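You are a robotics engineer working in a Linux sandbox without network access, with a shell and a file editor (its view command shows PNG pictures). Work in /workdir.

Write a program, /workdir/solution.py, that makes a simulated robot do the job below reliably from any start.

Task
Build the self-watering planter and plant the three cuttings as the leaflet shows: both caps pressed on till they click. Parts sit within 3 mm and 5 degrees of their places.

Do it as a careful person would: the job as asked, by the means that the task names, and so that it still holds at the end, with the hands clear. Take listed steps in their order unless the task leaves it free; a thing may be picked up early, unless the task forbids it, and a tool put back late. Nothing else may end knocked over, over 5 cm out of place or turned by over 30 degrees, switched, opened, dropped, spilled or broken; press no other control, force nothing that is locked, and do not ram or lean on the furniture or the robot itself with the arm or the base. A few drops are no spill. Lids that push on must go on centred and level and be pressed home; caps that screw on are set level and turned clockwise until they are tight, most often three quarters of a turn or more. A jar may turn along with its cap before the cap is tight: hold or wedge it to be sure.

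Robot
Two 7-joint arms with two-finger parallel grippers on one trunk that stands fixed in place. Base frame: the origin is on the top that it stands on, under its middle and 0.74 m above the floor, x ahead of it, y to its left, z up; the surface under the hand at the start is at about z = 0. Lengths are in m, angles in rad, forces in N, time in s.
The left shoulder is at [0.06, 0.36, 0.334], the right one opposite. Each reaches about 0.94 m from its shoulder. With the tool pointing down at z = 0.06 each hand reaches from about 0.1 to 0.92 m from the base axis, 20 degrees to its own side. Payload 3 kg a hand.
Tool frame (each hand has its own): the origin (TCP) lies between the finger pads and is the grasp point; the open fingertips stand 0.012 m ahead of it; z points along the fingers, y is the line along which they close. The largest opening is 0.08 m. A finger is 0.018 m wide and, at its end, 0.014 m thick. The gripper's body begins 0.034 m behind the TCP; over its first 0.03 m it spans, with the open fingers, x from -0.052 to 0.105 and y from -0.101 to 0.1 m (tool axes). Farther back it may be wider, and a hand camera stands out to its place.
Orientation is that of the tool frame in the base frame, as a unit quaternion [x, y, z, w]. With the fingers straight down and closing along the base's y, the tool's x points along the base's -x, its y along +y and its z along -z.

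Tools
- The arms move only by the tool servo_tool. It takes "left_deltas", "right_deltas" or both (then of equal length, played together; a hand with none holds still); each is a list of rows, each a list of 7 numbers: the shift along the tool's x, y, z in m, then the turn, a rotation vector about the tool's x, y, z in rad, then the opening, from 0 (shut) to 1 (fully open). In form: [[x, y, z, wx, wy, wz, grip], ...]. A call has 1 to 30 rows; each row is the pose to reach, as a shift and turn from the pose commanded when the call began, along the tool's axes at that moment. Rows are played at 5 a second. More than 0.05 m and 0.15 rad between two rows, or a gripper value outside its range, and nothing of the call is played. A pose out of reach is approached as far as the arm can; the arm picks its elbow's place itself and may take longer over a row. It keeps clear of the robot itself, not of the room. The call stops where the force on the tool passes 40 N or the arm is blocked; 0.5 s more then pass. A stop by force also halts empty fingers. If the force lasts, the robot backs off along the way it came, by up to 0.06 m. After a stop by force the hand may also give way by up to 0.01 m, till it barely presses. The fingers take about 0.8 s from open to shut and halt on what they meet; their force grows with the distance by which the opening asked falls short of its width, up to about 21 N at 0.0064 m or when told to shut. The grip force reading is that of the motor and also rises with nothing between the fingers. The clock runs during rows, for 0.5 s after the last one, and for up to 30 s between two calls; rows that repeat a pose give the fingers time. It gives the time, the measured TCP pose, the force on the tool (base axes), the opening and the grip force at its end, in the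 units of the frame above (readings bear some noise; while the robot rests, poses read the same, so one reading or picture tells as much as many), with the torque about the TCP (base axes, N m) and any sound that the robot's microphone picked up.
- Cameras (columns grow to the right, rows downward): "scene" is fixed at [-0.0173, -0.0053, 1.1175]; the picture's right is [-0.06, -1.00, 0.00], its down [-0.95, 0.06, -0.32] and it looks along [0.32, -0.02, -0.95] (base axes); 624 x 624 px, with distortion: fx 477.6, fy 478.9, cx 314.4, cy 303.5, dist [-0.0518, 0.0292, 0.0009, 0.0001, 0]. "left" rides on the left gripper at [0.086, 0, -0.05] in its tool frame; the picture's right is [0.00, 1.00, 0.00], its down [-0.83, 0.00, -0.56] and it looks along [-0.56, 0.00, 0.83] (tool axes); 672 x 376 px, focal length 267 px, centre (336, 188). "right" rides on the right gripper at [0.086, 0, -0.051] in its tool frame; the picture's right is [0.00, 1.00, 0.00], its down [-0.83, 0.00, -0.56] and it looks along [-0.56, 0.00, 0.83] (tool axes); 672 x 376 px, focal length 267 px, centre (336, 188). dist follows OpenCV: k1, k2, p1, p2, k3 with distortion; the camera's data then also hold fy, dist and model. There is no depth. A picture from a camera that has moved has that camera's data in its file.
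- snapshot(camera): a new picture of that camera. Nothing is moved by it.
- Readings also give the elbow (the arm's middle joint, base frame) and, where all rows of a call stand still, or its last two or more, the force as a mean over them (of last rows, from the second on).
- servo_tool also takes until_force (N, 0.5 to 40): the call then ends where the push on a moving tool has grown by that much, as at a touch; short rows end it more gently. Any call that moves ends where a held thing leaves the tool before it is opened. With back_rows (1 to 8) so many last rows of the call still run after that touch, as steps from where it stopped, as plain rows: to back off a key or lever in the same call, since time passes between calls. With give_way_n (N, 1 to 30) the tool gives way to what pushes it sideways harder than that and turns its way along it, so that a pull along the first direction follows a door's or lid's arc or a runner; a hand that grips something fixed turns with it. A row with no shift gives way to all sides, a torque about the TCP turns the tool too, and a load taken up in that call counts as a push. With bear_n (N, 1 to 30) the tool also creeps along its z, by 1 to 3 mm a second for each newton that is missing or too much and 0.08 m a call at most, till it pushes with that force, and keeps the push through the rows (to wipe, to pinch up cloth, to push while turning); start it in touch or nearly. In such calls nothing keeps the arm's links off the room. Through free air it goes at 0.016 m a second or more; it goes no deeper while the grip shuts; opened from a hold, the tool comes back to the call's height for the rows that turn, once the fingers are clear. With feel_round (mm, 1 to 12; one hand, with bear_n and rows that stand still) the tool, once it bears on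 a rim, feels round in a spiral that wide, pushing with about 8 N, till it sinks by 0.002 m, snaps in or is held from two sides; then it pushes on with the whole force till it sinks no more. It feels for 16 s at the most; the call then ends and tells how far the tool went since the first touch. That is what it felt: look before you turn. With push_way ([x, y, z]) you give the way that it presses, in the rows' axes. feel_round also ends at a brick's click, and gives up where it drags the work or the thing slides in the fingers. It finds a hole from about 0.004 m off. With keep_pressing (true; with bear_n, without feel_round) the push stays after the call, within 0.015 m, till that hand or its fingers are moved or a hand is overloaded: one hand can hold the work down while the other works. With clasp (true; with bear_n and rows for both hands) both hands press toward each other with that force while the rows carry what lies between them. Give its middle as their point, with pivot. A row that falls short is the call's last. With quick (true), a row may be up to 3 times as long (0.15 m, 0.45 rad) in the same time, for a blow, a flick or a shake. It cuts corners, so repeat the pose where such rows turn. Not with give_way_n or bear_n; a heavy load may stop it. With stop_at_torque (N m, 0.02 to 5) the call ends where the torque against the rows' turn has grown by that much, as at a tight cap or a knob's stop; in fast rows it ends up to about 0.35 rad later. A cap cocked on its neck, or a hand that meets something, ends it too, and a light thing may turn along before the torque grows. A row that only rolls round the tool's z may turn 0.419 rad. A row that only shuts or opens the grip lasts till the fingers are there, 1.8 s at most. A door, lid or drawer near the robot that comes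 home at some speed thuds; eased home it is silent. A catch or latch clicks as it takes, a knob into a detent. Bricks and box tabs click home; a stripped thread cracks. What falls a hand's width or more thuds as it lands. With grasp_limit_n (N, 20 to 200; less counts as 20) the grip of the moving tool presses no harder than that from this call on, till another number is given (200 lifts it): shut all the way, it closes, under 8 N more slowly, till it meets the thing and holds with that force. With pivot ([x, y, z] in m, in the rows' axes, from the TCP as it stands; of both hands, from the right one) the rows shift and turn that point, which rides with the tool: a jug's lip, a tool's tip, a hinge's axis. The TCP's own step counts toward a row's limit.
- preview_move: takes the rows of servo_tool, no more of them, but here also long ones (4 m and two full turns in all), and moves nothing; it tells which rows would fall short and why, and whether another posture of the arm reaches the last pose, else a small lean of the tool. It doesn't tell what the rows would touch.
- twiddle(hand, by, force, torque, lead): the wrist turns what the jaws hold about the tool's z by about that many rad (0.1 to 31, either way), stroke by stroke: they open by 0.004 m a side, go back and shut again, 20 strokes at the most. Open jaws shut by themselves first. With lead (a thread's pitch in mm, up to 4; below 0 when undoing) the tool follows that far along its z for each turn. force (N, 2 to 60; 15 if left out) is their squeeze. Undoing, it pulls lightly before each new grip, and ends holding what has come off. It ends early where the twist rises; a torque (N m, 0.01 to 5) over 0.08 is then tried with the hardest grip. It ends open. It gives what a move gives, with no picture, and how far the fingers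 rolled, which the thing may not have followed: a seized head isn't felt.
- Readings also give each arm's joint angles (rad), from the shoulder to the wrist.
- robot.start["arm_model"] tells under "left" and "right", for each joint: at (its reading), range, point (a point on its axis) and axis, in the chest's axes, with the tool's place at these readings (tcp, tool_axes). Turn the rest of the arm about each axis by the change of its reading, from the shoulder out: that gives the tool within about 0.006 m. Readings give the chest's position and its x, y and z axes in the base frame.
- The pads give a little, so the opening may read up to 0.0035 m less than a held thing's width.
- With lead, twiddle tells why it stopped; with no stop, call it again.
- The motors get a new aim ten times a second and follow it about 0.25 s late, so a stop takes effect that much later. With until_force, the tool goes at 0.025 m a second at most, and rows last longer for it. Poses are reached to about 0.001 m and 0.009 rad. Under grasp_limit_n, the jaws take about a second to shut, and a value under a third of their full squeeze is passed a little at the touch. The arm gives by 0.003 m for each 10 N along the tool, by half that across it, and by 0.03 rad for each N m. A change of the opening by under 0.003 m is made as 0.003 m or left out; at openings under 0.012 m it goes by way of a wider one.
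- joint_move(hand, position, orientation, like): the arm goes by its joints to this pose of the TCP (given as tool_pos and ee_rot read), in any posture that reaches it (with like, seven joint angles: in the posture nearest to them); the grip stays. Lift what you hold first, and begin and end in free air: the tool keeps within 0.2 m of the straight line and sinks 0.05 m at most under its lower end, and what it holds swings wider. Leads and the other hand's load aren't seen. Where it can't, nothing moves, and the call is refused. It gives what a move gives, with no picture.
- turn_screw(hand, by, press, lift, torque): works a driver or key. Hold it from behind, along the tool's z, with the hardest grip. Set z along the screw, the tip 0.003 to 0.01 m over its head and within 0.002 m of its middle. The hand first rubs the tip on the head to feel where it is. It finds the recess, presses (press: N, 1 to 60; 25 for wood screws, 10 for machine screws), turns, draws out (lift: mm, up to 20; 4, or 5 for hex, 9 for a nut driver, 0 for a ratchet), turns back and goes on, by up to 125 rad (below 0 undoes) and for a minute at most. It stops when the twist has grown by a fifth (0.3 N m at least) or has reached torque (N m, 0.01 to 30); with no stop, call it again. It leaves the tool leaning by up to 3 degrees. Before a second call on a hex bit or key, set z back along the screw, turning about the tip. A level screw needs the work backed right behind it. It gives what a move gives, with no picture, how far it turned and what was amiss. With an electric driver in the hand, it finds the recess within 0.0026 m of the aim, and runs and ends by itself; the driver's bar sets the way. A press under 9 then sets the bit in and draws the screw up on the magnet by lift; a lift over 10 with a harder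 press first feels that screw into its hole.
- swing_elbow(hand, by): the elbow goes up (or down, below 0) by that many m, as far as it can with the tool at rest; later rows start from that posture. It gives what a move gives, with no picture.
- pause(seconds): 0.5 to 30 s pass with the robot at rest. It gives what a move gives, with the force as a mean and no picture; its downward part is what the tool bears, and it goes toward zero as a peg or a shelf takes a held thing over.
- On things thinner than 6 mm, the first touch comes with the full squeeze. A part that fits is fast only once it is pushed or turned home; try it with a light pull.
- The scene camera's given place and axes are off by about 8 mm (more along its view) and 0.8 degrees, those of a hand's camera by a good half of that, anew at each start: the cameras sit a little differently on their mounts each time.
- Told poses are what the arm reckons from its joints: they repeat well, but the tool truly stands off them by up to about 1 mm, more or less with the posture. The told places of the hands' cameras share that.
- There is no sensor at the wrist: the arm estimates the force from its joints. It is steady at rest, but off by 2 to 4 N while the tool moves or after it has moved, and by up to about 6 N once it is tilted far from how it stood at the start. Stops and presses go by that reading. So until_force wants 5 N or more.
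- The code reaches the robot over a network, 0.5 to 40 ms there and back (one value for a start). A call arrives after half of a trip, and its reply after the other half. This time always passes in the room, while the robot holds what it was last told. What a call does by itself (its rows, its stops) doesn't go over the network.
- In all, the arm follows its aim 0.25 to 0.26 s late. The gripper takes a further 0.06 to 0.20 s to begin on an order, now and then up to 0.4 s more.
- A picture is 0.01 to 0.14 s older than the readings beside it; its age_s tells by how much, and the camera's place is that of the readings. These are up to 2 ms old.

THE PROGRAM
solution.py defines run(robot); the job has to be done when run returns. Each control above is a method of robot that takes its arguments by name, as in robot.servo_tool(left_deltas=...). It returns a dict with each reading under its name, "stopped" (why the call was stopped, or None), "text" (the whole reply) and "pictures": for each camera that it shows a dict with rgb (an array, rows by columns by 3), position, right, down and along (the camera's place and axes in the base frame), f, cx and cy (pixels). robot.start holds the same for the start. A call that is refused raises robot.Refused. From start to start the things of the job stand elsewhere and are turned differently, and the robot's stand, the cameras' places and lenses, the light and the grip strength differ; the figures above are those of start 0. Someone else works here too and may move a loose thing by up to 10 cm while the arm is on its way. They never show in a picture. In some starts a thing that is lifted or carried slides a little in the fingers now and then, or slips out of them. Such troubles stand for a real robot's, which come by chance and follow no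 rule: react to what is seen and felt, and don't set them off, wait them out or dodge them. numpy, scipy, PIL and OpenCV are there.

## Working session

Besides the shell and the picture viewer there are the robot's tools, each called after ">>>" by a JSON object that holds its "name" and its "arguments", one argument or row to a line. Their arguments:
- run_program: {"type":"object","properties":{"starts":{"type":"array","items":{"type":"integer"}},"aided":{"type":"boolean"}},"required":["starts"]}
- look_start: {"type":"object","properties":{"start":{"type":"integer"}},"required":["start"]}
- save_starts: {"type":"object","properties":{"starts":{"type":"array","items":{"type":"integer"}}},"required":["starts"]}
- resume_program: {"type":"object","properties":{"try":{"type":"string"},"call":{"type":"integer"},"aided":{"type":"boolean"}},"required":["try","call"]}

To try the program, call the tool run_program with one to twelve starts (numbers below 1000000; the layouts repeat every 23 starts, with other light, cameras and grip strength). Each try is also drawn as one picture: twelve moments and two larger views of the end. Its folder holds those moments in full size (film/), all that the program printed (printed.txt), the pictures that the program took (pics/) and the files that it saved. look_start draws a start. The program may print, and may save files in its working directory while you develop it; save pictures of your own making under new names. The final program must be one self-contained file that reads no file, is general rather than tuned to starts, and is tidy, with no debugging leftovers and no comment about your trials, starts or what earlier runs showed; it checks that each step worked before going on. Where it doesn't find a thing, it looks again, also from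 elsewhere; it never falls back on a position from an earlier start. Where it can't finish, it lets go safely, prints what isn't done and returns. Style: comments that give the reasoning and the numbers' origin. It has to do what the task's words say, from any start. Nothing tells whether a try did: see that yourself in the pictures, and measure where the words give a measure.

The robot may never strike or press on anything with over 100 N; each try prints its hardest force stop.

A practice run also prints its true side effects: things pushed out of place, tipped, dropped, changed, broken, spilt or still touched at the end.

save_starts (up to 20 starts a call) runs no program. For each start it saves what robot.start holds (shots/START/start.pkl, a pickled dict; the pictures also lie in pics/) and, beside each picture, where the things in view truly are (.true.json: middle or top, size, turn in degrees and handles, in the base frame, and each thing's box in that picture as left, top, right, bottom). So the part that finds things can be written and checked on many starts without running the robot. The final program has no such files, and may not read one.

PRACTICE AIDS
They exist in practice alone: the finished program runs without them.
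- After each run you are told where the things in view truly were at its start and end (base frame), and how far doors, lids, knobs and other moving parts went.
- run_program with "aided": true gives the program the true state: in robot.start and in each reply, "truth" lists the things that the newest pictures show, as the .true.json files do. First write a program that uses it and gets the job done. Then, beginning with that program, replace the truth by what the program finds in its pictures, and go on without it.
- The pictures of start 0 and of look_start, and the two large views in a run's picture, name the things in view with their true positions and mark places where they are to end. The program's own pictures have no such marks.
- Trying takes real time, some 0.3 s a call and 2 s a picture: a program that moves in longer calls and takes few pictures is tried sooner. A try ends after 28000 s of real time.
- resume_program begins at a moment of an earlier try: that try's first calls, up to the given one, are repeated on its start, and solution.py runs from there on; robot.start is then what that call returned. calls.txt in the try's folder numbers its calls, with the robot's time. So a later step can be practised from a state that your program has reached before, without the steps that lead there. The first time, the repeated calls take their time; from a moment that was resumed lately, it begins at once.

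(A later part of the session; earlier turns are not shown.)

```bash
cd /workdir && cat src/a_*.py src/b_*.py src/c_*.py
```

```text
"""Builds the self-watering planter of the leaflet with two arms and their hand cameras.

The hands first photograph the whole table, calibrate their cameras on the trough and find
every part. Then the parts go in one by one, in the leaflet's order. Each is measured again from
close by, gripped, measured in the fingers, fed into its place with a force stop, and looked at
once it is released. A part that lies on its side, or that cannot be taken the way it has to go
in, is first stood on a free spot of the table.

Lengths are in m and angles in rad, except where a number is multiplied by MM or DEG. A pose is a
4 x 4 matrix. The parts' measures were taken from pictures of the parts.
"""
import re
from contextlib import suppress
from functools import cached_property, lru_cache

import cv2
import numpy as np
from scipy.ndimage import gaussian_filter1d, map_coordinates
from scipy.spatial import ConvexHull, cKDTree
from scipy.spatial.distance import cdist
from scipy.spatial.transform import Rotation

MM = 0.001
DEG = np.pi / 180
UP = np.array([0.0, 0.0, 1.0])


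class Trouble(Exception):
    """A step did not go as planned. The caller looks again and tries anew."""


class NoWay(Trouble):
    """An arm finds no free way to where it should go. It has not moved."""


class DeadEnd(Trouble):
    """Trying anew would not help."""


class Slip(Trouble):
    """The held thing has left this arm's fingers."""

    def __init__(self, arm):
        super().__init__(f"a part slipped out of the {arm.side} hand")
        self.arm = arm


# ----------------------------------------------------------------------------- poses

def pose_of(position=(0, 0, 0), rotation=None):
    pose = np.eye(4)
    pose[:3, 3] = position
    if rotation is not None:
        pose[:3, :3] = rotation
    return pose


def turn(x=0.0, y=0.0, z=0.0):
    """The pose that turns by this rotation vector."""
    return pose_of(rotation=cv2.Rodrigues(np.array([x, y, z], float))[0])


def turns_about(axis, angles):
    """The poses that turn by these angles about x (0), y (1) or z (2)."""
    poses = np.tile(np.eye(4), (len(angles), 1, 1))
    i, j = (axis + 1) % 3, (axis + 2) % 3
    poses[:, i, i] = poses[:, j, j] = np.cos(angles)
    poses[:, j, i], poses[:, i, j] = np.sin(angles), -np.sin(angles)
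    return poses


def moved(pose, by):
    """The pose (or poses) shifted along the base axes."""
    pose = pose.copy()
    pose[..., :3, 3] += by
    return pose


def placed(pose, points):
    return np.asarray(points) @ pose[:3, :3].T + pose[:3, 3]


def inverse(pose):
    back = np.zeros_like(pose)
    back[..., :3, :3] = pose[..., :3, :3].swapaxes(-1, -2)
    back[..., :3, 3:] = -back[..., :3, :3] @ pose[..., :3, 3:]
    back[..., 3, 3] = 1
    return back


def rotation_vector(rotation):
    return Rotation.from_matrix(rotation).as_rotvec()


def unit(vector):
    vector = np.asarray(vector, float)
    return vector / np.maximum(np.linalg.norm(vector, axis=-1, keepdims=True), 1e-12)


def yaw_of(pose):
    return np.arctan2(pose[1, 0], pose[0, 0])


def tilt_of(pose):
    return np.arccos(np.clip(pose[2, 2], -1, 1))


def wrapped(angle):
    return (angle + np.pi) % (2 * np.pi) - np.pi


def levelled(pose):
    """The upright pose on the table under this one."""
    return pose_of(pose[:3, 3] * [1, 1, 0]) @ turn(z=yaw_of(pose))


def gap_between(a, b):
    """How far apart two poses are, and by what angle."""
    return np.linalg.norm(a[:3, 3] - b[:3, 3]), np.linalg.norm(rotation_vector(a[:3, :3].T @ b[:3, :3]))


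def between(a, b, share):
    """The pose that lies this share of the way from a to b."""
    twist = rotation_vector(a[:3, :3].T @ b[:3, :3])
    return moved(a @ turn(*(twist * share)), (b[:3, 3] - a[:3, 3]) * share)


def tool_pose(position, yaw=0.0, pitch=0.0):
    """Fingers down, the camera toward -x; then pitched about the line along which the fingers
    close (above 0 the camera rises over the TCP), and turned about the vertical."""
    return pose_of(position) @ turn(z=yaw) @ turn(y=pitch + np.pi)


# ----------------------------------------------------------------------------- the things' shapes

def ring(radius, middle, count=40):
    angles = np.arange(count) * 2 * np.pi / count
    return np.c_[radius * np.cos(angles), radius * np.sin(angles), np.zeros(count)] + middle


class Piece:
    """A convex piece of a thing, given by its corners in mm."""

    def __init__(self, corners, colour=None):
        self.corners = np.asarray(corners, float) * MM
        self.colour = colour
        self.middle = self.corners.mean(0)
        self.extent = np.linalg.norm(self.corners - self.middle, axis=1).max()
        hull = ConvexHull(self.corners)
        self.faces = np.unique(hull.equations.round(5), axis=0)
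        # Points over the surface, about 6 mm apart, for keeping clear of it.
        skin = []
        for triangle in self.corners[hull.simplices]:
            count = int(np.linalg.norm(triangle - triangle[[1, 2, 0]], axis=1).max() / 0.005) + 1
            i, j = np.triu_indices(count + 1)
            skin.append(np.c_[i, j - i, count - j] / count @ triangle)
        skin = np.vstack([self.corners, *skin])
        self.skin = skin[np.unique((skin / 0.006).round(), axis=0, return_index=True)[1]]

    def heights(self, points):
        """How far the points lie over each face."""
        return points @ self.faces[:, :3].T + self.faces[:, 3]

    def span(self, start, ends):
        """Where the lines from start (0) through ends (1) enter and leave the piece. A line
        that misses it leaves before it enters."""
        rates = (ends - start) @ self.faces[:, :3].T
        meets = -self.heights(start) / np.where(np.abs(rates) < 1e-12, 1e-12, rates)
        return (np.where(rates < 0, meets, -np.inf).max(1),
                np.where(rates >= 0, meets, np.inf).min(1))


def lathed(*profile, at=(0, 0), colour=None):
    """A round piece from its (height, radius) pairs."""
    return Piece(np.vstack([ring(radius, [*at, height]) for height, radius in profile]), colour)


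def block(xs, ys, zs):
    return Piece([[x, y, z] for x in xs for y in ys for z in zs])


def rod(start, end, radius):
    way = unit(np.subtract(end, start))
    across = np.array([[way[2], 0, -way[0]], [0, 1, 0], way])     # rods lie in the x-z plane
    section = ring(radius, [0, 0, 0], 20) @ across
    return Piece(np.vstack([section + start, section + end]))


def circle_mark(middle, radius, brighter):
    """A sharp round edge on a level face: its points, outward directions, and on which side it
    is brighter (1 inside, -1 outside, 0 unknown)."""
    count = int(np.clip(3 * radius, 20, 48))
    return ring(radius, middle, count) * MM, ring(1, [0, 0, 0], count), np.full(count, brighter)


def line_mark(start, end, outward, count):
    return np.linspace(start, end, count) * MM, np.tile(outward, (count, 1)), np.ones(count)


class Grip:
    """A place to hold a thing by: a rod of this width through a point (mm). The pads' middles may
    lie up to leeway (mm, back and forth) along the rod from there. They close across the rod from
    any side or, where it is flat, along closing. On their way they may have to pass a wider spot.
    Second-best grips have a cost."""

    def __init__(self, point, width, leeway, along=UP, closing=None, passing=0, cost=0.0):
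        self.point, self.width, self.leeway = np.array(point) * MM, width * MM, np.array(leeway) * MM
        self.openings = max(width, passing) * MM + np.array([0.014, 0.009])     # to take, to let go
        self.flat, self.cost = closing is not None, cost
        across = closing if self.flat else (0, 1, 0)
        self.frame = pose_of(self.point, np.array([np.cross(across, along), across, along]).T)

    def holds(self, side, lean, along, across):
        """The thing's poses in the tool frame, and their costs, for numbers from 0 to 1: from
        which side the pads close, how the fingers lean about that line, and how far off the best
        spot the pads lie. They are 18 mm square, with their middles 2 mm ahead of the TCP."""
        side = 2 * np.pi * (np.floor(2 * side) / 2 if self.flat else side)
        lean, along, across = 2 * np.pi * lean, 2 * along - 1, 2 * across - 1
        brink = 0.007 * (np.abs(np.cos(lean)) + np.abs(np.sin(lean)))       # 2 mm inside their edge
        shifts = np.c_[brink * across, 0 * across, np.abs(along) * self.leeway[(along > 0).astype(int)]]
        pads = turns_about(2, side) @ moved(turns_about(1, lean), shifts)
        off = 0.6 * along ** 2 + across ** 2
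        return inverse(self.frame @ pads @ pose_of([0, 0, -0.002])), self.cost + 0.7 * off + 0.6 * off ** 2


def end_grip(length):
    """A short round thing that lies can be taken by its two ends."""
    return Grip((0, 0, length / 2), length, (-4, 4), along=(1, 0, 0), closing=UP, cost=1)


class Shape:
    """A kind of thing. Its frame has z up and its origin under its middle as it stands.

    grips lists the best first. turns counts the ways that it may be turned about z in its place;
    0 for any way. A thing that is not outlined is measured by its marks alone. solid picks the
    points (mm) of its surface by which it is looked for.
    """

    def __init__(self, name, colour, pieces, marks=(), grips=(), turns=0, outlined=True, solid=None):
        self.name, self.colour, self.pieces = name, colour, pieces
        self.marks = [np.concatenate(column) for column in zip(*marks)]
        self.grips, self.turns = grips, turns
        self.body = [piece for piece in pieces if piece.colour != "leaf"]
        self.outlined = pieces if outlined else []
        self.corners = np.vstack([piece.corners for piece in self.body])
        self.skin = np.vstack([piece.skin for piece in pieces])
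        self.height = self.corners[:, 2].max()
        self.radius = np.linalg.norm(self.corners[:, :2], axis=1).max()
        self.middle = np.array([0, 0, self.height / 2])
        # A part stands safely on the table if it is at least a sixth as wide as it is tall.
        self.stands = bool(grips) and np.ptp(self.corners[:, :2], axis=0).min() > self.height / 6
        self.extent = np.linalg.norm(self.skin - self.middle, axis=1).max()
        self.large = self.extent > 0.15
        # Probes lie a little inside it, where pictures from any side show its colour. The halo
        # lies a little outside, where they should not.
        skin = np.vstack([piece.skin for piece in self.body])
        outward = np.vstack([piece.faces[piece.heights(piece.skin).argmax(1), :3] for piece in self.body])
        some = np.random.default_rng(0).permutation(np.flatnonzero(solid(skin / MM) if solid else skin[:, 2] > -1))
        count = int(np.clip(2000 * self.extent, 60, 200))
        self.probes = (skin - 0.0015 * outward)[some[:count]]
        if self.large:      # from above, all pictures show its colour over it and under it too
            some = some[np.abs(outward[some, 2]) < 0.9]
        halo, hull = (skin + 0.006 * outward)[some[:8 * count]], ConvexHull(self.corners).equations
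        self.halo = halo[(halo @ hull[:, :3].T + hull[:, 3]).max(1) > 0.004][:count]


PICK_LIFT = 0.045       # straight up out of the board's deepest hole (25 mm), with room to spare


class Thing:
    def __init__(self, shape, pose):
        self.shape, self.pose = shape, pose
        self.held = False
        self.fitted = False     # sits in its place in the planter
        self.lift = PICK_LIFT   # how far straight up it has to be lifted from where it is
        self.lost = False       # it is not where its pose says
        self.sure = True        # its pose is, or was till it was lost, good enough to plan a grip
        self.set_here = False   # the robot itself has set it where it is
        self.clicked = False    # a cap that was heard to snap on
        self.presses = 0        # how often a cap was pressed in vain since it was set on

    @property
    def middle(self):
        return placed(self.pose, self.shape.middle)

    @property
    def bottom(self):
        return placed(self.pose, self.shape.corners)[:, 2].min()

    @property
    def standing(self):
        return bool(tilt_of(self.pose) < 0.3)

    def set_down(self, spot, upright):
        """Its pose when set down on the spot, by the least turn: upright, or else on its side."""
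        tilt = tilt_of(self.pose)
        wanted = 0 if upright else tilt if abs(tilt - np.pi / 2) < 0.3 else np.pi / 2
        hinge = unit(np.cross(UP, self.pose[:3, 2]) + [1e-6, 0, 0])
        pose = turn(*hinge * (wanted - tilt)) @ moved(self.pose, -self.middle)
        return moved(pose, spot - placed(pose, self.shape.corners)[:, 2].min() * UP)


# Places in the frame of the trough or the deck (mm): x runs toward the end with the gauge.
POT_PLACES = [(-115, -8), (-25, -8), (65, -8)]
GAUGE_PLACE = (140, -28)
FILLER_PLACE = (140, 28)
ARCH_PLACES = [(-105, 46), (35, 46)]
ARCH_SOCKETS = [(x + leg, y) for x, y in ARCH_PLACES for leg in (-45, 45)]

TROUGH = Shape("trough", "grey", [
    block((-175, 175), (-57, 57), (0, 5)),
    block((-180, 180), (-62.5, -57), (0, 60)), block((-180, 180), (57, 62.5), (0, 60)),
    block((-180, -174.5), (-57, 57), (0, 60)), block((174.5, 180), (-57, 57), (0, 60)),
    *[lathed((0, 11), (20, 11), at=place) for place in POT_PLACES]], marks=[
    *[circle_mark((*place, 20), 11.2, 1) for place in POT_PLACES],
    *[circle_mark((*place, 20), 6.4, -1) for place in POT_PLACES],
    circle_mark((*GAUGE_PLACE, 18), 17.2, 1), circle_mark((*GAUGE_PLACE, 18), 11.6, -1)], outlined=False)

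DECK_TOP = 12       # over the lower edge of the lip that drops into the trough
DECK = Shape("deck", "white", [
    block((-180, 180), (-62.5, 62.5), (8, DECK_TOP)), block((-173, 173), (-56, 56), (0, 8)),
    block((16, 24), (-33, 17), (DECK_TOP, 36)),
    lathed((DECK_TOP, 10.5), (25, 10.5), at=FILLER_PLACE),
    *[lathed((DECK_TOP, 8), (32, 8), at=place) for place in ARCH_SOCKETS]], marks=[
    *[line_mark((-176, side * 62.5, DECK_TOP), (176, side * 62.5, DECK_TOP), (0, side, 0), 60)
      for side in (-1, 1)],
    *[line_mark((side * 180, -59, DECK_TOP), (side * 180, 59, DECK_TOP), (side, 0, 0), 24)
      for side in (-1, 1)],
    *[circle_mark((*place, DECK_TOP), 24, -1) for place in POT_PLACES],
    circle_mark((*GAUGE_PLACE, DECK_TOP), 11.5, -1), circle_mark((*FILLER_PLACE, 25), 6.5, -1),
    *[circle_mark((*place, 32), 4.3, -1) for place in ARCH_SOCKETS]],
    grips=[Grip((20, -3, 27), 8, (-2, 6), closing=(1, 0, 0))], turns=1, outlined=False,
    solid=lambda points: cdist(points[:, :2], [*POT_PLACES, GAUGE_PLACE]).min(1) > 27)

WICK = Shape("wick", "cream", [lathed((0, 5), (1, 6), (35, 6), (36, 5))],
             marks=[circle_mark((0, 0, 36), 5.2, 0)],
             grips=[Grip((0, 0, 29), 12, (-11, 10)), end_grip(36)])
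FILLER_CAP = Shape("filler cap", "blue", [lathed((0, 16), (18, 16), (19.4, 15.4), (20, 14))],
                   grips=[Grip((0, 0, 14), 32, (-4, 7)), end_grip(20)])
POT = Shape("pot", "clay", [lathed((0, 20), (26, 23.5)), lathed((26, 28), (40, 28))],
< truncated lines 341-343 >
...d just under its collar, where the pads lie on it over their whole height.
TUBE = Shape("gauge tube", "green", [lathed((0, 10), (1, 11), (95, 11)), lathed((82, 14), (86, 14))],
             marks=[circle_mark((0, 0, 95), 8, -1)],
             grips=[Grip((0, 0, 70), 22, (-20, 1), passing=28), Grip((0, 0, 86), 28, (-2, 3), cost=0.7)])
FLOAT = Shape("gauge float", "red", [
    lathed((0, 5), (2, 7), (30, 7), (35, 2.6)), lathed((35, 2.6), (83, 2.6)),
    lathed((83, 2.6), (87, 6), (102, 6), (105, 4))],
    grips=[Grip((0, 0, 103), 12, (-8, 3)), Grip((0, 0, 20), 14, (-6, 6), cost=1)])
GAUGE_CAP = Shape("gauge cap", "clear", [lathed((0, 15), (34, 15), (36, 14.5), (37.5, 13), (38, 11))],
                  grips=[Grip((0, 0, 23), 30, (-8, 10)), end_grip(38)])
ARCH_LINE = [(-45, 0, 0), *[(-45 * np.cos(a), 0, 126 + 45 * np.sin(a))
                            for a in np.linspace(0, np.pi, 11)], (45, 0, 0)]
ARCH = Shape("cane arch", "cane", [rod(a, b, 4) for a, b in zip(ARCH_LINE, ARCH_LINE[1:])], grips=[
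    Grip((0, 0, 170), 8, (-2, 2), along=(1, 0, 0), closing=(0, 1, 0)),
    *[Grip((x, 0, 110), 8, (-30, 10), cost=1) for x in (-45, 45)]], turns=2)
# Points round the edge of each leaf, from its stalk, and two on its midrib.
LOWER_LEAF = [
    (7.3, 2.9, 46.7), (7.9, -5.5, 47.4), (11.1, -11.1, 52.7), (16.4, -11.2, 57.9),
    (20.7, -9.8, 62.4), (25.4, -6.4, 65.4), (31.3, -1.7, 68.7), (37.9, 4.1, 72.1),
    (31.4, 9, 68.7), (24.2, 14.5, 64.9), (20.6, 16.3, 61.9), (15, 18, 56.9),
    (10.7, 17.3, 52.6), (8.3, 12.3, 48), (17.4, 3.4, 55.1), (26.7, 3.6, 62.6)]
UPPER_LEAF = [
    (-6.2, -5.2, 60.9), (-9.2, 5.5, 63), (-11.9, 9.1, 67.9), (-15.5, 8.7, 73.7),
    (-20.7, 5.5, 78.3), (-24.5, 0.9, 82), (-29.4, -5.2, 85.3), (-34.7, -12.1, 88.1),
    (-28.6, -15.1, 84.3), (-21.7, -18.4, 79.8), (-17.5, -19.4, 77.1), (-11.8, -20.8, 70.9),
    (-6.7, -18, 65.3), (-5.3, -14.2, 61.8), (-16, -6.9, 70.4), (-25, -8.9, 78.3)]
CUTTING = Shape("cutting", "brown", [
    lathed((0, 15), (2, 16), (34, 19)), lathed((34, 5.8), (119, 5.8), (120, 5)),
    Piece(LOWER_LEAF, "leaf"), Piece(UPPER_LEAF, "leaf")],
    grips=[Grip((0, 0, 110), 12, (-8, 9))], turns=1)

# The board has recesses, 15 mm deep, for wicks, float, tube and cuttings, and four sockets.
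BOARD_TOP = 20
RECESSES = [(-90, -95, 6.5), (-45, -95, 6.5), (0, -95, 6.5), (45, -95, 7.5), (95, -95, 11.5),
            (-85, -10, 17.7), (0, -10, 17.7), (85, -10, 17.7)]
BOARD = Shape("parts board", "wood", [
    block((-125, 125), (-115, 115), (0, BOARD_TOP)),
    *[lathed((BOARD_TOP, 7.5), (30, 7.5), at=(x, 85)) for x in (-107.5, -17.5, 17.5, 107.5)]],
    marks=[circle_mark((x, y, BOARD_TOP), radius, -1) for x, y, radius in RECESSES])
LEAFLET = Shape("leaflet", "print", [Piece([[x, y, z] for x in (-210, 210) for y, z in (
    (-96, 0), (96, 0), (54, 265), (60, 262))])], solid=lambda points: (points[:, 1] < 40) & (points[:, 2] < 5))


# ----------------------------------------------------------------------------- the arms

FULL_OPENING = 0.08
FINGERTIP = 0.012           # ahead of the TCP
CAMERA_LEAN = 34.3 * DEG    # at this pitch of the tool its camera looks straight down
ROW_SHIFT, ROW_TURN, ROWS_PER_CALL = 0.048, 0.14, 30    # just inside servo_tool's limits
LONGEST_SWING = 0.9         # of a joint in one joint_move: the tool then strays little from a straight line


def hand_boxes(opening):
    """The hand as boxes in the tool frame (lows, highs): two fingertips, two finger roots, the
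    body, the block on its back, the camera, its stalk and the handle on the wrist."""
    half = opening / 2 / MM
    boxes = np.array([
        [-9, half, -7, 9, half + 14, 12], [-9, -half - 14, -7, 9, -half, 12],
        [-11, half + 8, -34, 11, half + 26, -7], [-11, -half - 26, -34, 11, -half - 8, -7],
        [-20, -101, -112, 20, 101, -34], [-52, -17, -82, -20, 17, -44],
        [73, -16, -83, 108, 16, -47], [20, -6, -98, 76, 6, -68],
        [-80, -80, -158, 0, 0, -110]]) * MM
    return boxes[:, :3], boxes[:, 3:]


def camera_pose(picture):
    """A camera's frame has x to the right, y down and z along its view."""
    axes = np.array([picture["right"], picture["down"], picture["along"]]).T
    return pose_of(picture["position"], Rotation.from_matrix(axes).as_matrix())


class Arm:
    """One arm: a model of its joints, and moves of its tool to poses in the base frame."""

    # Radii of the balls that link_balls sets along the arm: shoulder (2), upper arm (2),
    # elbow (2), forearm (6), wrist (4).
    BALLS = np.array([65, 65, 60, 60, 60, 60, 60, 60, 45, 45, 50, 50, 55, 50, 50, 46]) * MM

    def __init__(self, robot, side):
        self.robot, self.side = robot, side
        model = robot.start["arm_model"][side]
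        chest = pose_of(robot.start["chest position"], np.array(robot.start["chest axes"]).T)
        self.reference = np.array(model["at"])
        self.limits = np.array(model["range"])
        self.points = placed(chest, model["point"])
        self.axes = unit(np.array(model["axis"]) @ chest[:3, :3].T)
        self.crosses = np.cross(np.eye(3)[None], self.axes[:, None, :])
        self.tool = chest @ pose_of(model["tcp"], Rotation.from_matrix(
            np.array(model["tool_axes"]).T).as_matrix())
        self.base = np.array([*self.points[0, :2], 0.0])
        self.snapped = False            # a cap has been heard to snap
        self.read(robot.start)
        self.aim = self.pose            # the pose last commanded: rows count from it
        self.opening = FULL_OPENING     # the opening last asked for
        self.mounts = []
        self.note_mount(robot.start["pictures"][side])
        self.camera_error = np.eye(4)   # from the camera's told pose to its true one
        self.gains = np.ones(3, np.float32)     # even out the camera's brightness and colour cast
        self.way = None                 # the Way that the hand is on; None in free air
        self.load = self.grip = self.origin = None      # the held thing, its Grip, the Place it came from
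        self.hold = np.eye(4)           # the held thing's pose in the tool frame

    # -- model

    def forward(self, joints):
        """Tool poses, and the joints' points and axes, for rows of joint angles."""
        joints = np.atleast_2d(joints)
        rotation = np.tile(np.eye(3), (len(joints), 1, 1))
        shift = np.zeros((len(joints), 3))
        points, axes = [], []
        for j, cross in enumerate(self.crosses):
            points.append(rotation @ self.points[j] + shift)
            axes.append(rotation @ self.axes[j])
            angle = (joints[:, j] - self.reference[j])[:, None, None]
            rotation = rotation @ (np.eye(3) + np.sin(angle) * cross
                                   + (1 - np.cos(angle)) * (cross @ cross))
            shift = points[-1] - rotation @ self.points[j]
        poses = np.tile(np.eye(4), (len(joints), 1, 1))
        poses[:, :3, :3], poses[:, :3, 3] = rotation, shift
        return poses @ self.tool, np.stack(points, 1), np.stack(axes, 1)

    def solve(self, poses, seeds, rounds=12):
        """Joint angles near the seeds that reach the poses, by damped least squares, and whether
        they do. The third joint, which swings the elbow out, stays as seeded."""
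        poses = poses.reshape(-1, 4, 4)
        joints = np.array(np.broadcast_to(seeds, (len(poses), 7)), float)
        for _ in range(rounds):
            now, points, axes = self.forward(joints)
            twist = rotation_vector(poses[:, :3, :3] @ now[:, :3, :3].transpose(0, 2, 1))
            error = np.hstack([poses[:, :3, 3] - now[:, :3, 3], 0.3 * twist])
            slope = np.concatenate([np.cross(axes, now[:, None, :3, 3] - points), 0.3 * axes], 2)
            slope[:, 2] = 0
            normal = slope.transpose(0, 2, 1) @ slope + 1e-4 * np.eye(6)
            step = (slope @ np.linalg.solve(normal, error[..., None]))[..., 0]
            joints += step * 0.6 / np.maximum(np.abs(step).max(1, keepdims=True), 0.6)
            joints[:, :6] = joints[:, :6].clip(self.limits[:6, 0], self.limits[:6, 1])
        return joints, np.linalg.norm(error, axis=1) < 0.001

    def posture(self, poses, swing=0.0):
        """Elbow-up joint angles for the poses, the third joint at swing, and whether they reach."""
        poses = poses.reshape(-1, 4, 4)
        wrist = poses[:, :3, 3] - 0.2 * poses[:, :3, 2] - self.base
        sign = np.sign(self.axes[0, 2])     # the two arms count their turns in opposite senses
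        bearing = np.arctan2(wrist[:, 1], wrist[:, 0])
        seeds = np.tile([0, 0, 0, 2.2, 0, 1.3, 0], (len(poses), 1))
        seeds[:, 0], seeds[:, 2] = sign * bearing - swing, swing
        seeds[:, 6] = sign * (bearing - np.arctan2(-poses[:, 0, 1], poses[:, 1, 1]))
        joints, reached = self.solve(poses, seeds, rounds=20)
        middle = self.limits[6].mean()
        joints[:, 6] = middle + wrapped(joints[:, 6] - middle)
        return joints, reached

    def slack(self, joints):
        """How far each joint is from the nearer end of its range."""
        return np.minimum(joints - self.limits[:, 0], self.limits[:, 1] - joints)

    def link_balls(self, joints):
        """Tool poses, and the middles of the balls (see BALLS) that stand for the links."""
        poses, points, axes = self.forward(joints)
        shoulder, upper, elbow, wrist = (points[:, j] for j in (1, 2, 3, 4))
        along = axes[:, 4] * np.sign(np.sum(axes[:, 4] * (wrist - elbow), 1, keepdims=True))
        return poses, np.stack([
            shoulder + 0.07 * axes[:, 1], shoulder - 0.07 * axes[:, 1],
            0.6 * shoulder + 0.4 * upper, 0.3 * shoulder + 0.7 * upper,
            elbow + 0.055 * axes[:, 3], elbow - 0.055 * axes[:, 3],
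            wrist - 0.31 * along, wrist - 0.22 * along,
            wrist - 0.11 * along + 0.07 * axes[:, 5], wrist - 0.11 * along - 0.07 * axes[:, 5],
            wrist + 0.075 * axes[:, 5], wrist - 0.075 * axes[:, 5],
            wrist, *[poses[:, :3, 3] - back * poses[:, :3, 2] for back in (0.247, 0.197, 0.152)],
        ], 1)

    # -- moves

    def read(self, reply):
        rotation = Rotation.from_quat(reply[f"{self.side}_ee_rot"]).as_matrix()
        self.pose = pose_of(reply[f"{self.side}_tool_pos"], rotation)
        self.joints = np.array(reply[f"{self.side}_joint angles"])
        self.force = np.array(reply[f"{self.side}_force"])
        self.width = reply[f"{self.side}_gripper_width"]
        self.snapped |= bool(re.search(r"heard:.*(snap|click)", reply["text"]))
        self.reply = reply

    def note_mount(self, picture):
        """The camera's told pose in the tool frame, as a mean that evens out the readings' noise."""
        self.mounts.append(inverse(self.pose) @ camera_pose(picture))
        mean = np.mean(self.mounts[:12], 0)
        self.mount = pose_of(mean[:3, 3], Rotation.from_matrix(mean[:3, :3]).as_matrix())

    def rows(self, poses):
        back = inverse(self.aim)
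        steps = [back @ pose for pose in poses]
        grip = self.opening / FULL_OPENING
        return {f"{self.side}_deltas": [
            [*s[:3, 3].tolist(), *rotation_vector(s[:3, :3]).tolist(), grip] for s in steps]}

    def play(self, poses, **options):
        """One call of servo_tool. Returns why it ended early, or None."""
        self.read(self.robot.servo_tool(**self.rows(poses), **options))
        stopped = self.reply["stopped"]
        if not stopped and "out of reach" in self.reply["text"]:
            stopped = "out of reach"
        strayed = np.linalg.norm(self.pose[:3, 3] - poses[-1][:3, 3]) > 0.004
        self.aim = self.pose if stopped or strayed or "bear_n" in options else poses[-1]
        if stopped and "left the tool" in stopped:
            raise Slip(self)
        return stopped

    def heed(self, stopped):
        """On a way that should be free, any early end is trouble."""
        if stopped:
            raise Slip(self) if "left the tool" in stopped else Trouble(f"the {self.side} hand was stopped: {stopped}")

    def move(self, *poses, pace=1.0):
        """Through the poses, at this share of the top speed, easing in and out so that what is
        held does not turn in the pads."""
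        knots = [self.aim, *poses]
        lengths = [max(*np.divide(gap_between(a, b), (ROW_SHIFT, ROW_TURN)), 1e-9) for a, b in zip(knots, knots[1:])]
        marks = np.r_[0, np.cumsum(lengths)] / pace
        # Long ways are cut into equal calls, each with half-speed first and last rows, and one
        # more in which the arm comes to rest.
        calls = int(np.ceil(marks[-1] / (ROWS_PER_CALL - 2)))
        for call in range(calls):
            steps = np.r_[0.5, np.ones(int(np.ceil(marks[-1] / calls)) - 1), 0.5, 0]
            shares = (call + np.cumsum(steps) / steps.sum()) / calls
            places = np.interp(shares * marks[-1], marks, np.arange(len(knots)))
            whole = np.minimum(places.astype(int), len(knots) - 2)
            self.heed(self.play([between(knots[k], knots[k + 1], place - k) for k, place in zip(whole, places)]))

    def lower(self, by, stride, force):
        """Straight down, by stride a row, till the tool is pushed with force. True if it was."""
        count = int(np.ceil(by / stride))
        poses = [moved(self.aim, -by * k / count * UP) for k in range(1, count + 1)]
        for first in range(0, count, ROWS_PER_CALL):
            stopped = self.play(poses[first:first + ROWS_PER_CALL], until_force=force)
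            if stopped:
                self.heed(stopped == "out of reach" and stopped)
                return True
        return False

    def follow(self, postures):
        """Through the postures, in straight lines of the joints, so that the elbow goes the planned
        way too. Where such a move is refused, rows take the tool along the same way."""
        for start, end in zip([self.joints, *postures], postures):
            swings = np.linspace(start, end, int(np.abs(end - start).max() / LONGEST_SWING) + 2)
            for before, like in zip(swings, swings[1:]):
                poses = self.forward(np.linspace(before, like, 12))[0]
                try:
                    self.read(self.robot.joint_move(
                        hand=self.side, position=poses[-1, :3, 3].tolist(), like=like.tolist(),
                        orientation=Rotation.from_matrix(poses[-1, :3, :3]).as_quat().tolist()))
                except self.robot.Refused:
                    self.move(*poses[1:], pace=0.7)
                else:
                    self.aim = self.pose
                    if np.abs(self.joints - like).max() > 0.08: note('  posture', self.side, (self.joints - like) / DEG, like)  # DEV
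                    self.heed(self.reply["stopped"])

    def set_opening(self, opening, **options):
        """The fingers take up to 0.6 s to begin and 0.8 s for their whole way: 7 rows."""
        self.opening = float(np.clip(opening, 0, FULL_OPENING))
        self.play([self.aim] * 7, **options)
```

```bash
cd /workdir && sed -n 1,270p src/d_plan.py
```

```text
# ----------------------------------------------------------------------------- planning

# The least gap to other things for each box of the hand. The fingers work close to things by
# nature and are placed most exactly, so what they have to spare counts two or three times.
HAND_GAPS = np.array([1, 1, 2, 2, 4, 4, 4, 4, 4]) * MM
HAND_WEIGHTS = np.array([3, 3, 2, 2, 1, 1, 1, 1, 1])
LINK_GAP = 0.01
SELF_GAP = 0.022        # the controller falls short of poses where the robot is nearer to itself,
OTHER_ARM_GAP = 0.05    # or nearer than this to a link of the other arm that can move
# What the hand, the links and the robot against itself should have to spare beyond that.
LIKED_SPARE = np.array([12, 30, 20]) * MM
# How far each joint stays from the ends of its range. Near those of the wrist the controller
# swings the elbow far out, so they are given a wide berth.
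LEAST_SLACK = np.array([0.1, 0.1, 0.1, 0.03, 0.2, 0.12, 0.2])
LIKED_SLACK = np.array([0.4, 0.4, 0.4, 0.2, 0.8, 0.4, 0.7])
UNFIT = 100             # added to the cost of a plan that breaks one of these limits
EASY = 3.0              # a plan that costs no more than this is not worth a detour
HOVER = 0.015           # a part is first measured this far over all that is round its place
LATTICE_CORNER, LATTICE_STEP, LATTICE_SIZE = np.array([-110, -130, -190]) * MM, 0.002, (126, 131, 118)


def fixed_balls(arms, bracket_less=0.0):
    """Balls (x, y, z, radius) for the arms' feet and columns, the camera post and its bracket."""
    column = [[0, 0, z, radius] for z, radius in (
        (0.02, 0.078), (0.06, 0.072), (0.1, 0.066), (0.14, 0.062), (0.18, 0.06), (0.22, 0.06),
        (0.26, 0.06))] + [[x, y, 0.03, 0.06] for x in (-0.04, -0.1) for y in (-0.04, 0.04)]
    bracket = np.array([[0, 0, 0.01, 0.05], [0, 0, 0.06, 0.04]] + [
        [x, 0, 0.11, 0.03] for x in (-0.08, -0.04, 0, 0.02, 0.045)]) - [0, 0, 0, bracket_less]
    pole = [[-0.15 * (z - 0.05), 0, z, 0.03] for z in np.arange(0.15, 0.95, 0.04)]
    return np.vstack([*(np.array(column) + [*arm.base, 0] for arm in arms), bracket, pole])


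def box_distance(low, high, x, y, z):
    """How far points lie outside a box; below 0 inside."""
    beyond = [np.abs(v - (a + b) / 2) - (b - a) / 2 for v, a, b in zip((x, y, z), low, high)]
    return (np.sqrt(sum(np.maximum(v, 0) ** 2 for v in beyond))
            + np.minimum(np.maximum(np.maximum(beyond[0], beyond[1]), beyond[2]), 0))


@lru_cache(maxsize=8)
def hand_lattice(opening_mm):
    """What the hand has to spare against a point, for a lattice of points in the tool frame."""
    axes = np.ix_(*(corner + LATTICE_STEP * np.arange(size)
                    for corner, size in zip(LATTICE_CORNER, LATTICE_SIZE)))
    spare = np.full(LATTICE_SIZE, 0.03, np.float32)
    for low, high, least, weight in zip(*hand_boxes(opening_mm * MM), HAND_GAPS, HAND_WEIGHTS):
        distance = box_distance(low, high, *axes)
        np.minimum(spare, weight * (distance - least), out=spare, casting="unsafe")
    return spare


def hand_to_table(poses, opening):
    """What the hand has to spare against the table, at each tool pose. The table's height is
    known best of all, so this counts three times."""
    lows, highs = hand_boxes(opening)
    heights = (poses[:, None, 2, 3] + poses[:, 2, :3] @ (lows + highs).T / 2
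               - np.abs(poses[:, 2, :3]) @ (highs - lows).T / 2)
    return 3 * ((heights - HAND_GAPS) * HAND_WEIGHTS).min(1)


def hand_to_points(poses, opening, points):
    """What the hand has to spare against the points, at each tool pose."""
    lattice, spare = hand_lattice(round(opening / MM)), np.full(len(poses), 0.03)
    to_cells = (pose_of(LATTICE_STEP / 2 - LATTICE_CORNER) @ inverse(poses) / LATTICE_STEP).astype(np.float32)
    hearts = poses[:, :3, 3] - 0.07 * poses[:, :3, 2]       # all of the hand lies within 0.15 m
    points = points[((points > hearts.min(0) - 0.15) & (points < hearts.max(0) + 0.15)).all(1)]
    for first in range(0, len(poses) if len(points) else 0, 16):
        batch = to_cells[first:first + 16]
        cells = (batch[:, :3, :3] @ points.T.astype(np.float32) + batch[:, :3, 3:]).astype(np.int32)
        spare[first:first + 16] = lattice.take(
            np.ravel_multi_index(cells.swapaxes(0, 1), LATTICE_SIZE, mode="clip")).min(1)
    return spare


def hand_to_balls(poses, opening, balls):
    """The gap between the hand and the nearest ball, at each tool pose."""
    local = (balls[..., :3] - poses[:, None, :3, 3]) @ poses[:, :3, :3]
    k, i = np.nonzero(np.linalg.norm(local + [0, 0, 0.07], axis=2) < 0.3)
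    radii = np.broadcast_to(balls[..., 3], local.shape[:2])[k, i]
    gaps = np.full(len(poses), 0.07)
    for low, high in zip(*hand_boxes(opening)):
        np.minimum.at(gaps, k, box_distance(low, high, *local[k, i].T) - radii)
    return gaps


def strain(*shares, unfit=UNFIT):
    """What it costs each plan to have only these shares of the room that it would like to spare."""
    shares = np.column_stack(shares)
    worst = shares.min(1)
    return 2 * ((1 - shares.clip(-3, 1)) ** 2).sum(1) + (worst < 0) * (unfit - 10 * worst)


def cheapest(plans):
    return min(filter(None, plans), key=lambda plan: plan.cost, default=None)


class Place:
    """Where a thing is or is to go: its pose, how far straight up it has to be lifted from there,
    and in how many ways it may be turned about the vertical (0: any)."""

    def __init__(self, pose, lift=PICK_LIFT, turns=1):
        self.pose, self.lift, self.turns = pose, lift, turns

    def turned(self, shape, shares):
        """Its poses for these shares of a full turn."""
        shares = np.floor(shares * self.turns) / self.turns if self.turns else shares
        middle = placed(self.pose, shape.middle)
        return moved(turns_about(2, 2 * np.pi * shares) @ moved(self.pose, -middle), middle)

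    def nearest(self, shape, pose):
        """Of its poses, the one that is turned least from this."""
        poses = self.turned(shape, np.arange(1440) / 1440)
        return poses[np.sum(poses[:, :3, :3] * pose[:3, :3], (1, 2)).argmax()]


class Way:
    """A checked way for a hand: in along its fingers from a gate in free air, then straight down
    to the goal. gate_joints is the arm's posture at the gate."""

    def __init__(self, goal, lift, gate_joints=None, cost=0.0):
        self.goal, self.lift, self.gate_joints, self.cost = goal, lift, gate_joints, cost
        self.above = moved(goal, lift * UP)
        self.gate = self.above @ pose_of([0, 0, -0.05])

    def steps(self):
        """Poses along the way, from the goal outward."""
        rises = np.linspace(0, self.lift, int(self.lift / 0.035) + 2)
        return [*(moved(self.goal, rise * UP) for rise in rises), (self.above + self.gate) / 2, self.gate]


class Transfer:
    """One hand's plan for taking a thing by a grip and putting it in a place, while the other arm
    waits in the posture aside. hold is the thing's pose in the tool frame."""

    def __init__(self, thing, grip, hold, arm, aside, pick, put, place, cost):
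        self.thing, self.grip, self.hold, self.arm, self.aside = thing, grip, hold, arm, aside
        self.pick, self.put, self.place, self.cost = pick, put, place, cost


class Planner:
    """Knows what stands where, and finds grips and ways that touch nothing else."""

    def __init__(self, arms):
        self.arms = arms
        self.things = []
        self.fixed = fixed_balls(arms)
        # The controller keeps no gap to the post's low bracket, so 4 mm will do there.
        self.guarded = fixed_balls(arms, SELF_GAP - 0.004)
        self.random = np.random.default_rng(0)
        self.tried = []     # (arm, tool pose) that came to nothing since a part was last set down
        # Until the table's edges are seen, the arms stay about where they start.
        self.fence = np.array([[-0.45, -0.62], [0.73, 0.7]])
        self.table = np.array([[0, -0.4], [0.7, 0.4]])

    def other(self, arm):
        return self.arms[1 - self.arms.index(arm)]

    def all(self, shape):
        return [thing for thing in self.things if thing.shape is shape]

    def rest(self, arm, work=()):
        """The posture in which an arm waits: its hand high over its foot, above all that the
        other does. Its shoulder stands out sideways, so it faces any work near its foot."""
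        near = [point[:2] - arm.base[:2] for point in work if np.linalg.norm(point[:2] - arm.base[:2]) < 0.22]
        bearing = np.clip(np.arctan2(near[0][1], near[0][0]), -1, 1) if near else 0.0
        return arm.posture(pose_of(arm.base) @ turn(z=bearing) @ tool_pose([0.3, 0, 0.72]))[0][0]

    def room(self, without=(), added=()):
        """A search tree of points on the things."""
        things = [thing for thing in self.things if thing not in without and not thing.held]
        points = np.vstack([[[0, 0, 9]], *(placed(thing.pose, thing.shape.skin) for thing in [*things, *added])])
        return cKDTree(points[points[:, 2] > 0.002], balanced_tree=False)

    def spare(self, arm, joints, opening, room, aside):
        """For each posture, what the hand and the links have to spare against the room, and the
        robot against itself, with the other arm in the posture aside."""
        poses, balls = arm.link_balls(joints)
        other_pose, other_balls = self.other(arm).link_balls(aside)
        other_hand = placed(other_pose[0], [[0, y, -0.06] for y in (-0.06, 0, 0.06)]
                            + [[0.07, 0, -0.06], [0, 0, -0.02]])
        column = self.fixed[(self.fixed[:, :2] == self.other(arm).base[:2]).all(1) & (self.fixed[:, 2] > 0.12)]
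        movable = np.vstack([column, np.c_[other_balls[0], Arm.BALLS], np.c_[other_hand, np.full(5, 0.06)]])
        robot = np.vstack([self.guarded, movable + [0, 0, 0, OTHER_ARM_GAP - SELF_GAP]])
        links, radii = balls[:, 4:], Arm.BALLS[4:]      # from the elbow on
        to_things = room.query(links, distance_upper_bound=0.11)[0]
        to_fence = np.minimum(links[..., :2] - self.fence[0], self.fence[1] - links[..., :2]).min(2)
        link_gap = (np.minimum(np.minimum(to_things, to_fence), links[..., 2]) - radii).min(1)
        palms = poses[:, :2, 3] - 0.07 * poses[:, :2, 2]        # the hand is a ball of 0.1 m here
        link_gap = np.minimum(link_gap, np.minimum(palms - self.fence[0], self.fence[1] - palms).min(1) - 0.1)
        apart = cdist(links.reshape(-1, 3), robot[:, :3]).reshape(len(links), len(radii), -1)
        own = np.dstack([balls[:, :4], np.tile(Arm.BALLS[:4], (len(balls), 1))])
        self_gap = np.minimum.reduce([(apart - robot[:, 3] - radii[:, None]).min((1, 2)),
                                      hand_to_balls(poses, opening, robot), hand_to_balls(poses, opening, own)])
        hand = np.minimum(hand_to_points(poses, opening, room.data), hand_to_table(poses, opening))
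        return np.c_[hand, link_gap - LINK_GAP, self_gap - SELF_GAP]

    def load_gaps(self, points, room):
        """The gap between what is carried (a row of points for each pose) and all else."""
        to_robot = (cdist(points.reshape(-1, 3), self.fixed[:, :3]) - self.fixed[:, 3]).min(1)
        to_things = room.query(points, distance_upper_bound=0.04)[0]
        return np.minimum.reduce([to_robot.reshape(to_things.shape), to_things, points[..., 2]]).min(1)

    # -- grips

    def path_costs(self, arm, path, swings, opening, room, aside):
        """The costs of a batch of short paths (a list of batches of tool poses), and the postures
        at their ends."""
        joints, reached = arm.posture(path[0], swings)
        shares = np.full((len(joints), 10), np.inf)
        for poses in path:
            joints, there = arm.solve(poses, joints, rounds=4)
            reached &= there
            shares = np.minimum(shares, np.c_[self.spare(arm, joints, opening, room, aside) / LIKED_SPARE,
                                              (arm.slack(joints) - LEAST_SLACK) / (LIKED_SLACK - LEAST_SLACK)])
        # What has failed before is tried again only if all else is much worse.
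        repeats = sum((np.linalg.norm(path[0][:, :3, 3] - pose[:3, 3], axis=1) < 0.08)
                      & (np.sum(path[0][:, :3, :3] * pose[:3, :3], (1, 2)) > 1 + 2 * np.cos(0.6))
                      for user, pose in self.tried if user is arm)
        return (strain(shares) + 2 * UNFIT * ~reached + 0.4 * np.abs(swings) + 2 * repeats
                + 2 * (np.abs(joints[:, 0]) - 1.8).clip(0)                  # an arm turned backward
                + (0.9 - joints[:, 3]).clip(0)                              # an arm stretched out
                + 0.02 * np.abs(joints[:, 6] - arm.joints[6])), joints      # a long turn of the wrist

    def best_way(self, arm, goals, lift, opening, thing, aside):
        """The cheapest Way to one of these tool poses at the thing, or None."""
        costs, joints = self.path_costs(arm, Way(goals, lift).steps(), 0.0, opening, self.room([thing]), aside)
        best = costs.argmin()
        return Way(goals[best], lift, joints[best], costs[best]) if costs[best] < UNFIT else None

    def poke(self, thing):
        """The arm, its Way and the other arm's posture for pressing on the thing's top with shut,
        upright fingers."""
        top = placed(thing.pose, thing.shape.height * UP)
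        goals = np.array([tool_pose(top + FINGERTIP * UP, yaw) for yaw in np.arange(36) * 10 * DEG])
        asides = [self.rest(self.other(arm), [top]) for arm in self.arms]
        ways = [self.best_way(arm, goals, 0.01, 0.0, thing, aside) for arm, aside in zip(self.arms, asides)]
        if not any(ways):
            raise Trouble(f"no hand gets onto the {thing.shape.name}")
        best = ways.index(cheapest(ways))
        return self.arms[best], ways[best], asides[best]

    def way_down(self, arm, place):
        """The Way by which the arm brings its load to the place as it holds it now, or None."""
        goals = place.turned(arm.load.shape, np.arange(72) / 72) @ inverse(arm.hold)
        return self.best_way(arm, goals, place.lift, arm.grip.openings[1], arm.load, self.other(arm).joints)

    def allows(self, pose, opening):
        """Whether a hand with this pose is clear of things and table, if only just."""
        return min(hand_to_points(pose[None], opening, self.room().data)[0],
                   hand_to_table(pose[None], opening)[0] / 2) > -0.006

    def transfer(self, thing, place=None, start=None, without=(), added=(), enough=1.5):
        """The cheapest Transfer of the thing from start (where it is, if left out) to the place,
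        or None. With no place it is only picked up. The search ends at a cost that is enough.

        Among the things the window for a hand may be only a few degrees wide, so grips are drawn
        at random and the best of them are improved by small random changes.
        """
        shape, ends = thing.shape, [start or Place(thing.pose, thing.lift), *([place] if place else [])]
        around = self.room([thing, *without], added)
        best = None
        for grip in shape.grips:
            search = GripSearch(self, thing, grip, ends, around)
            for arm in sorted(self.arms, key=lambda arm: search.reach(arm)):
                if best and best.cost < enough + grip.cost:
                    return best
                best = cheapest([best, search.best(arm, enough)])
        return best
```

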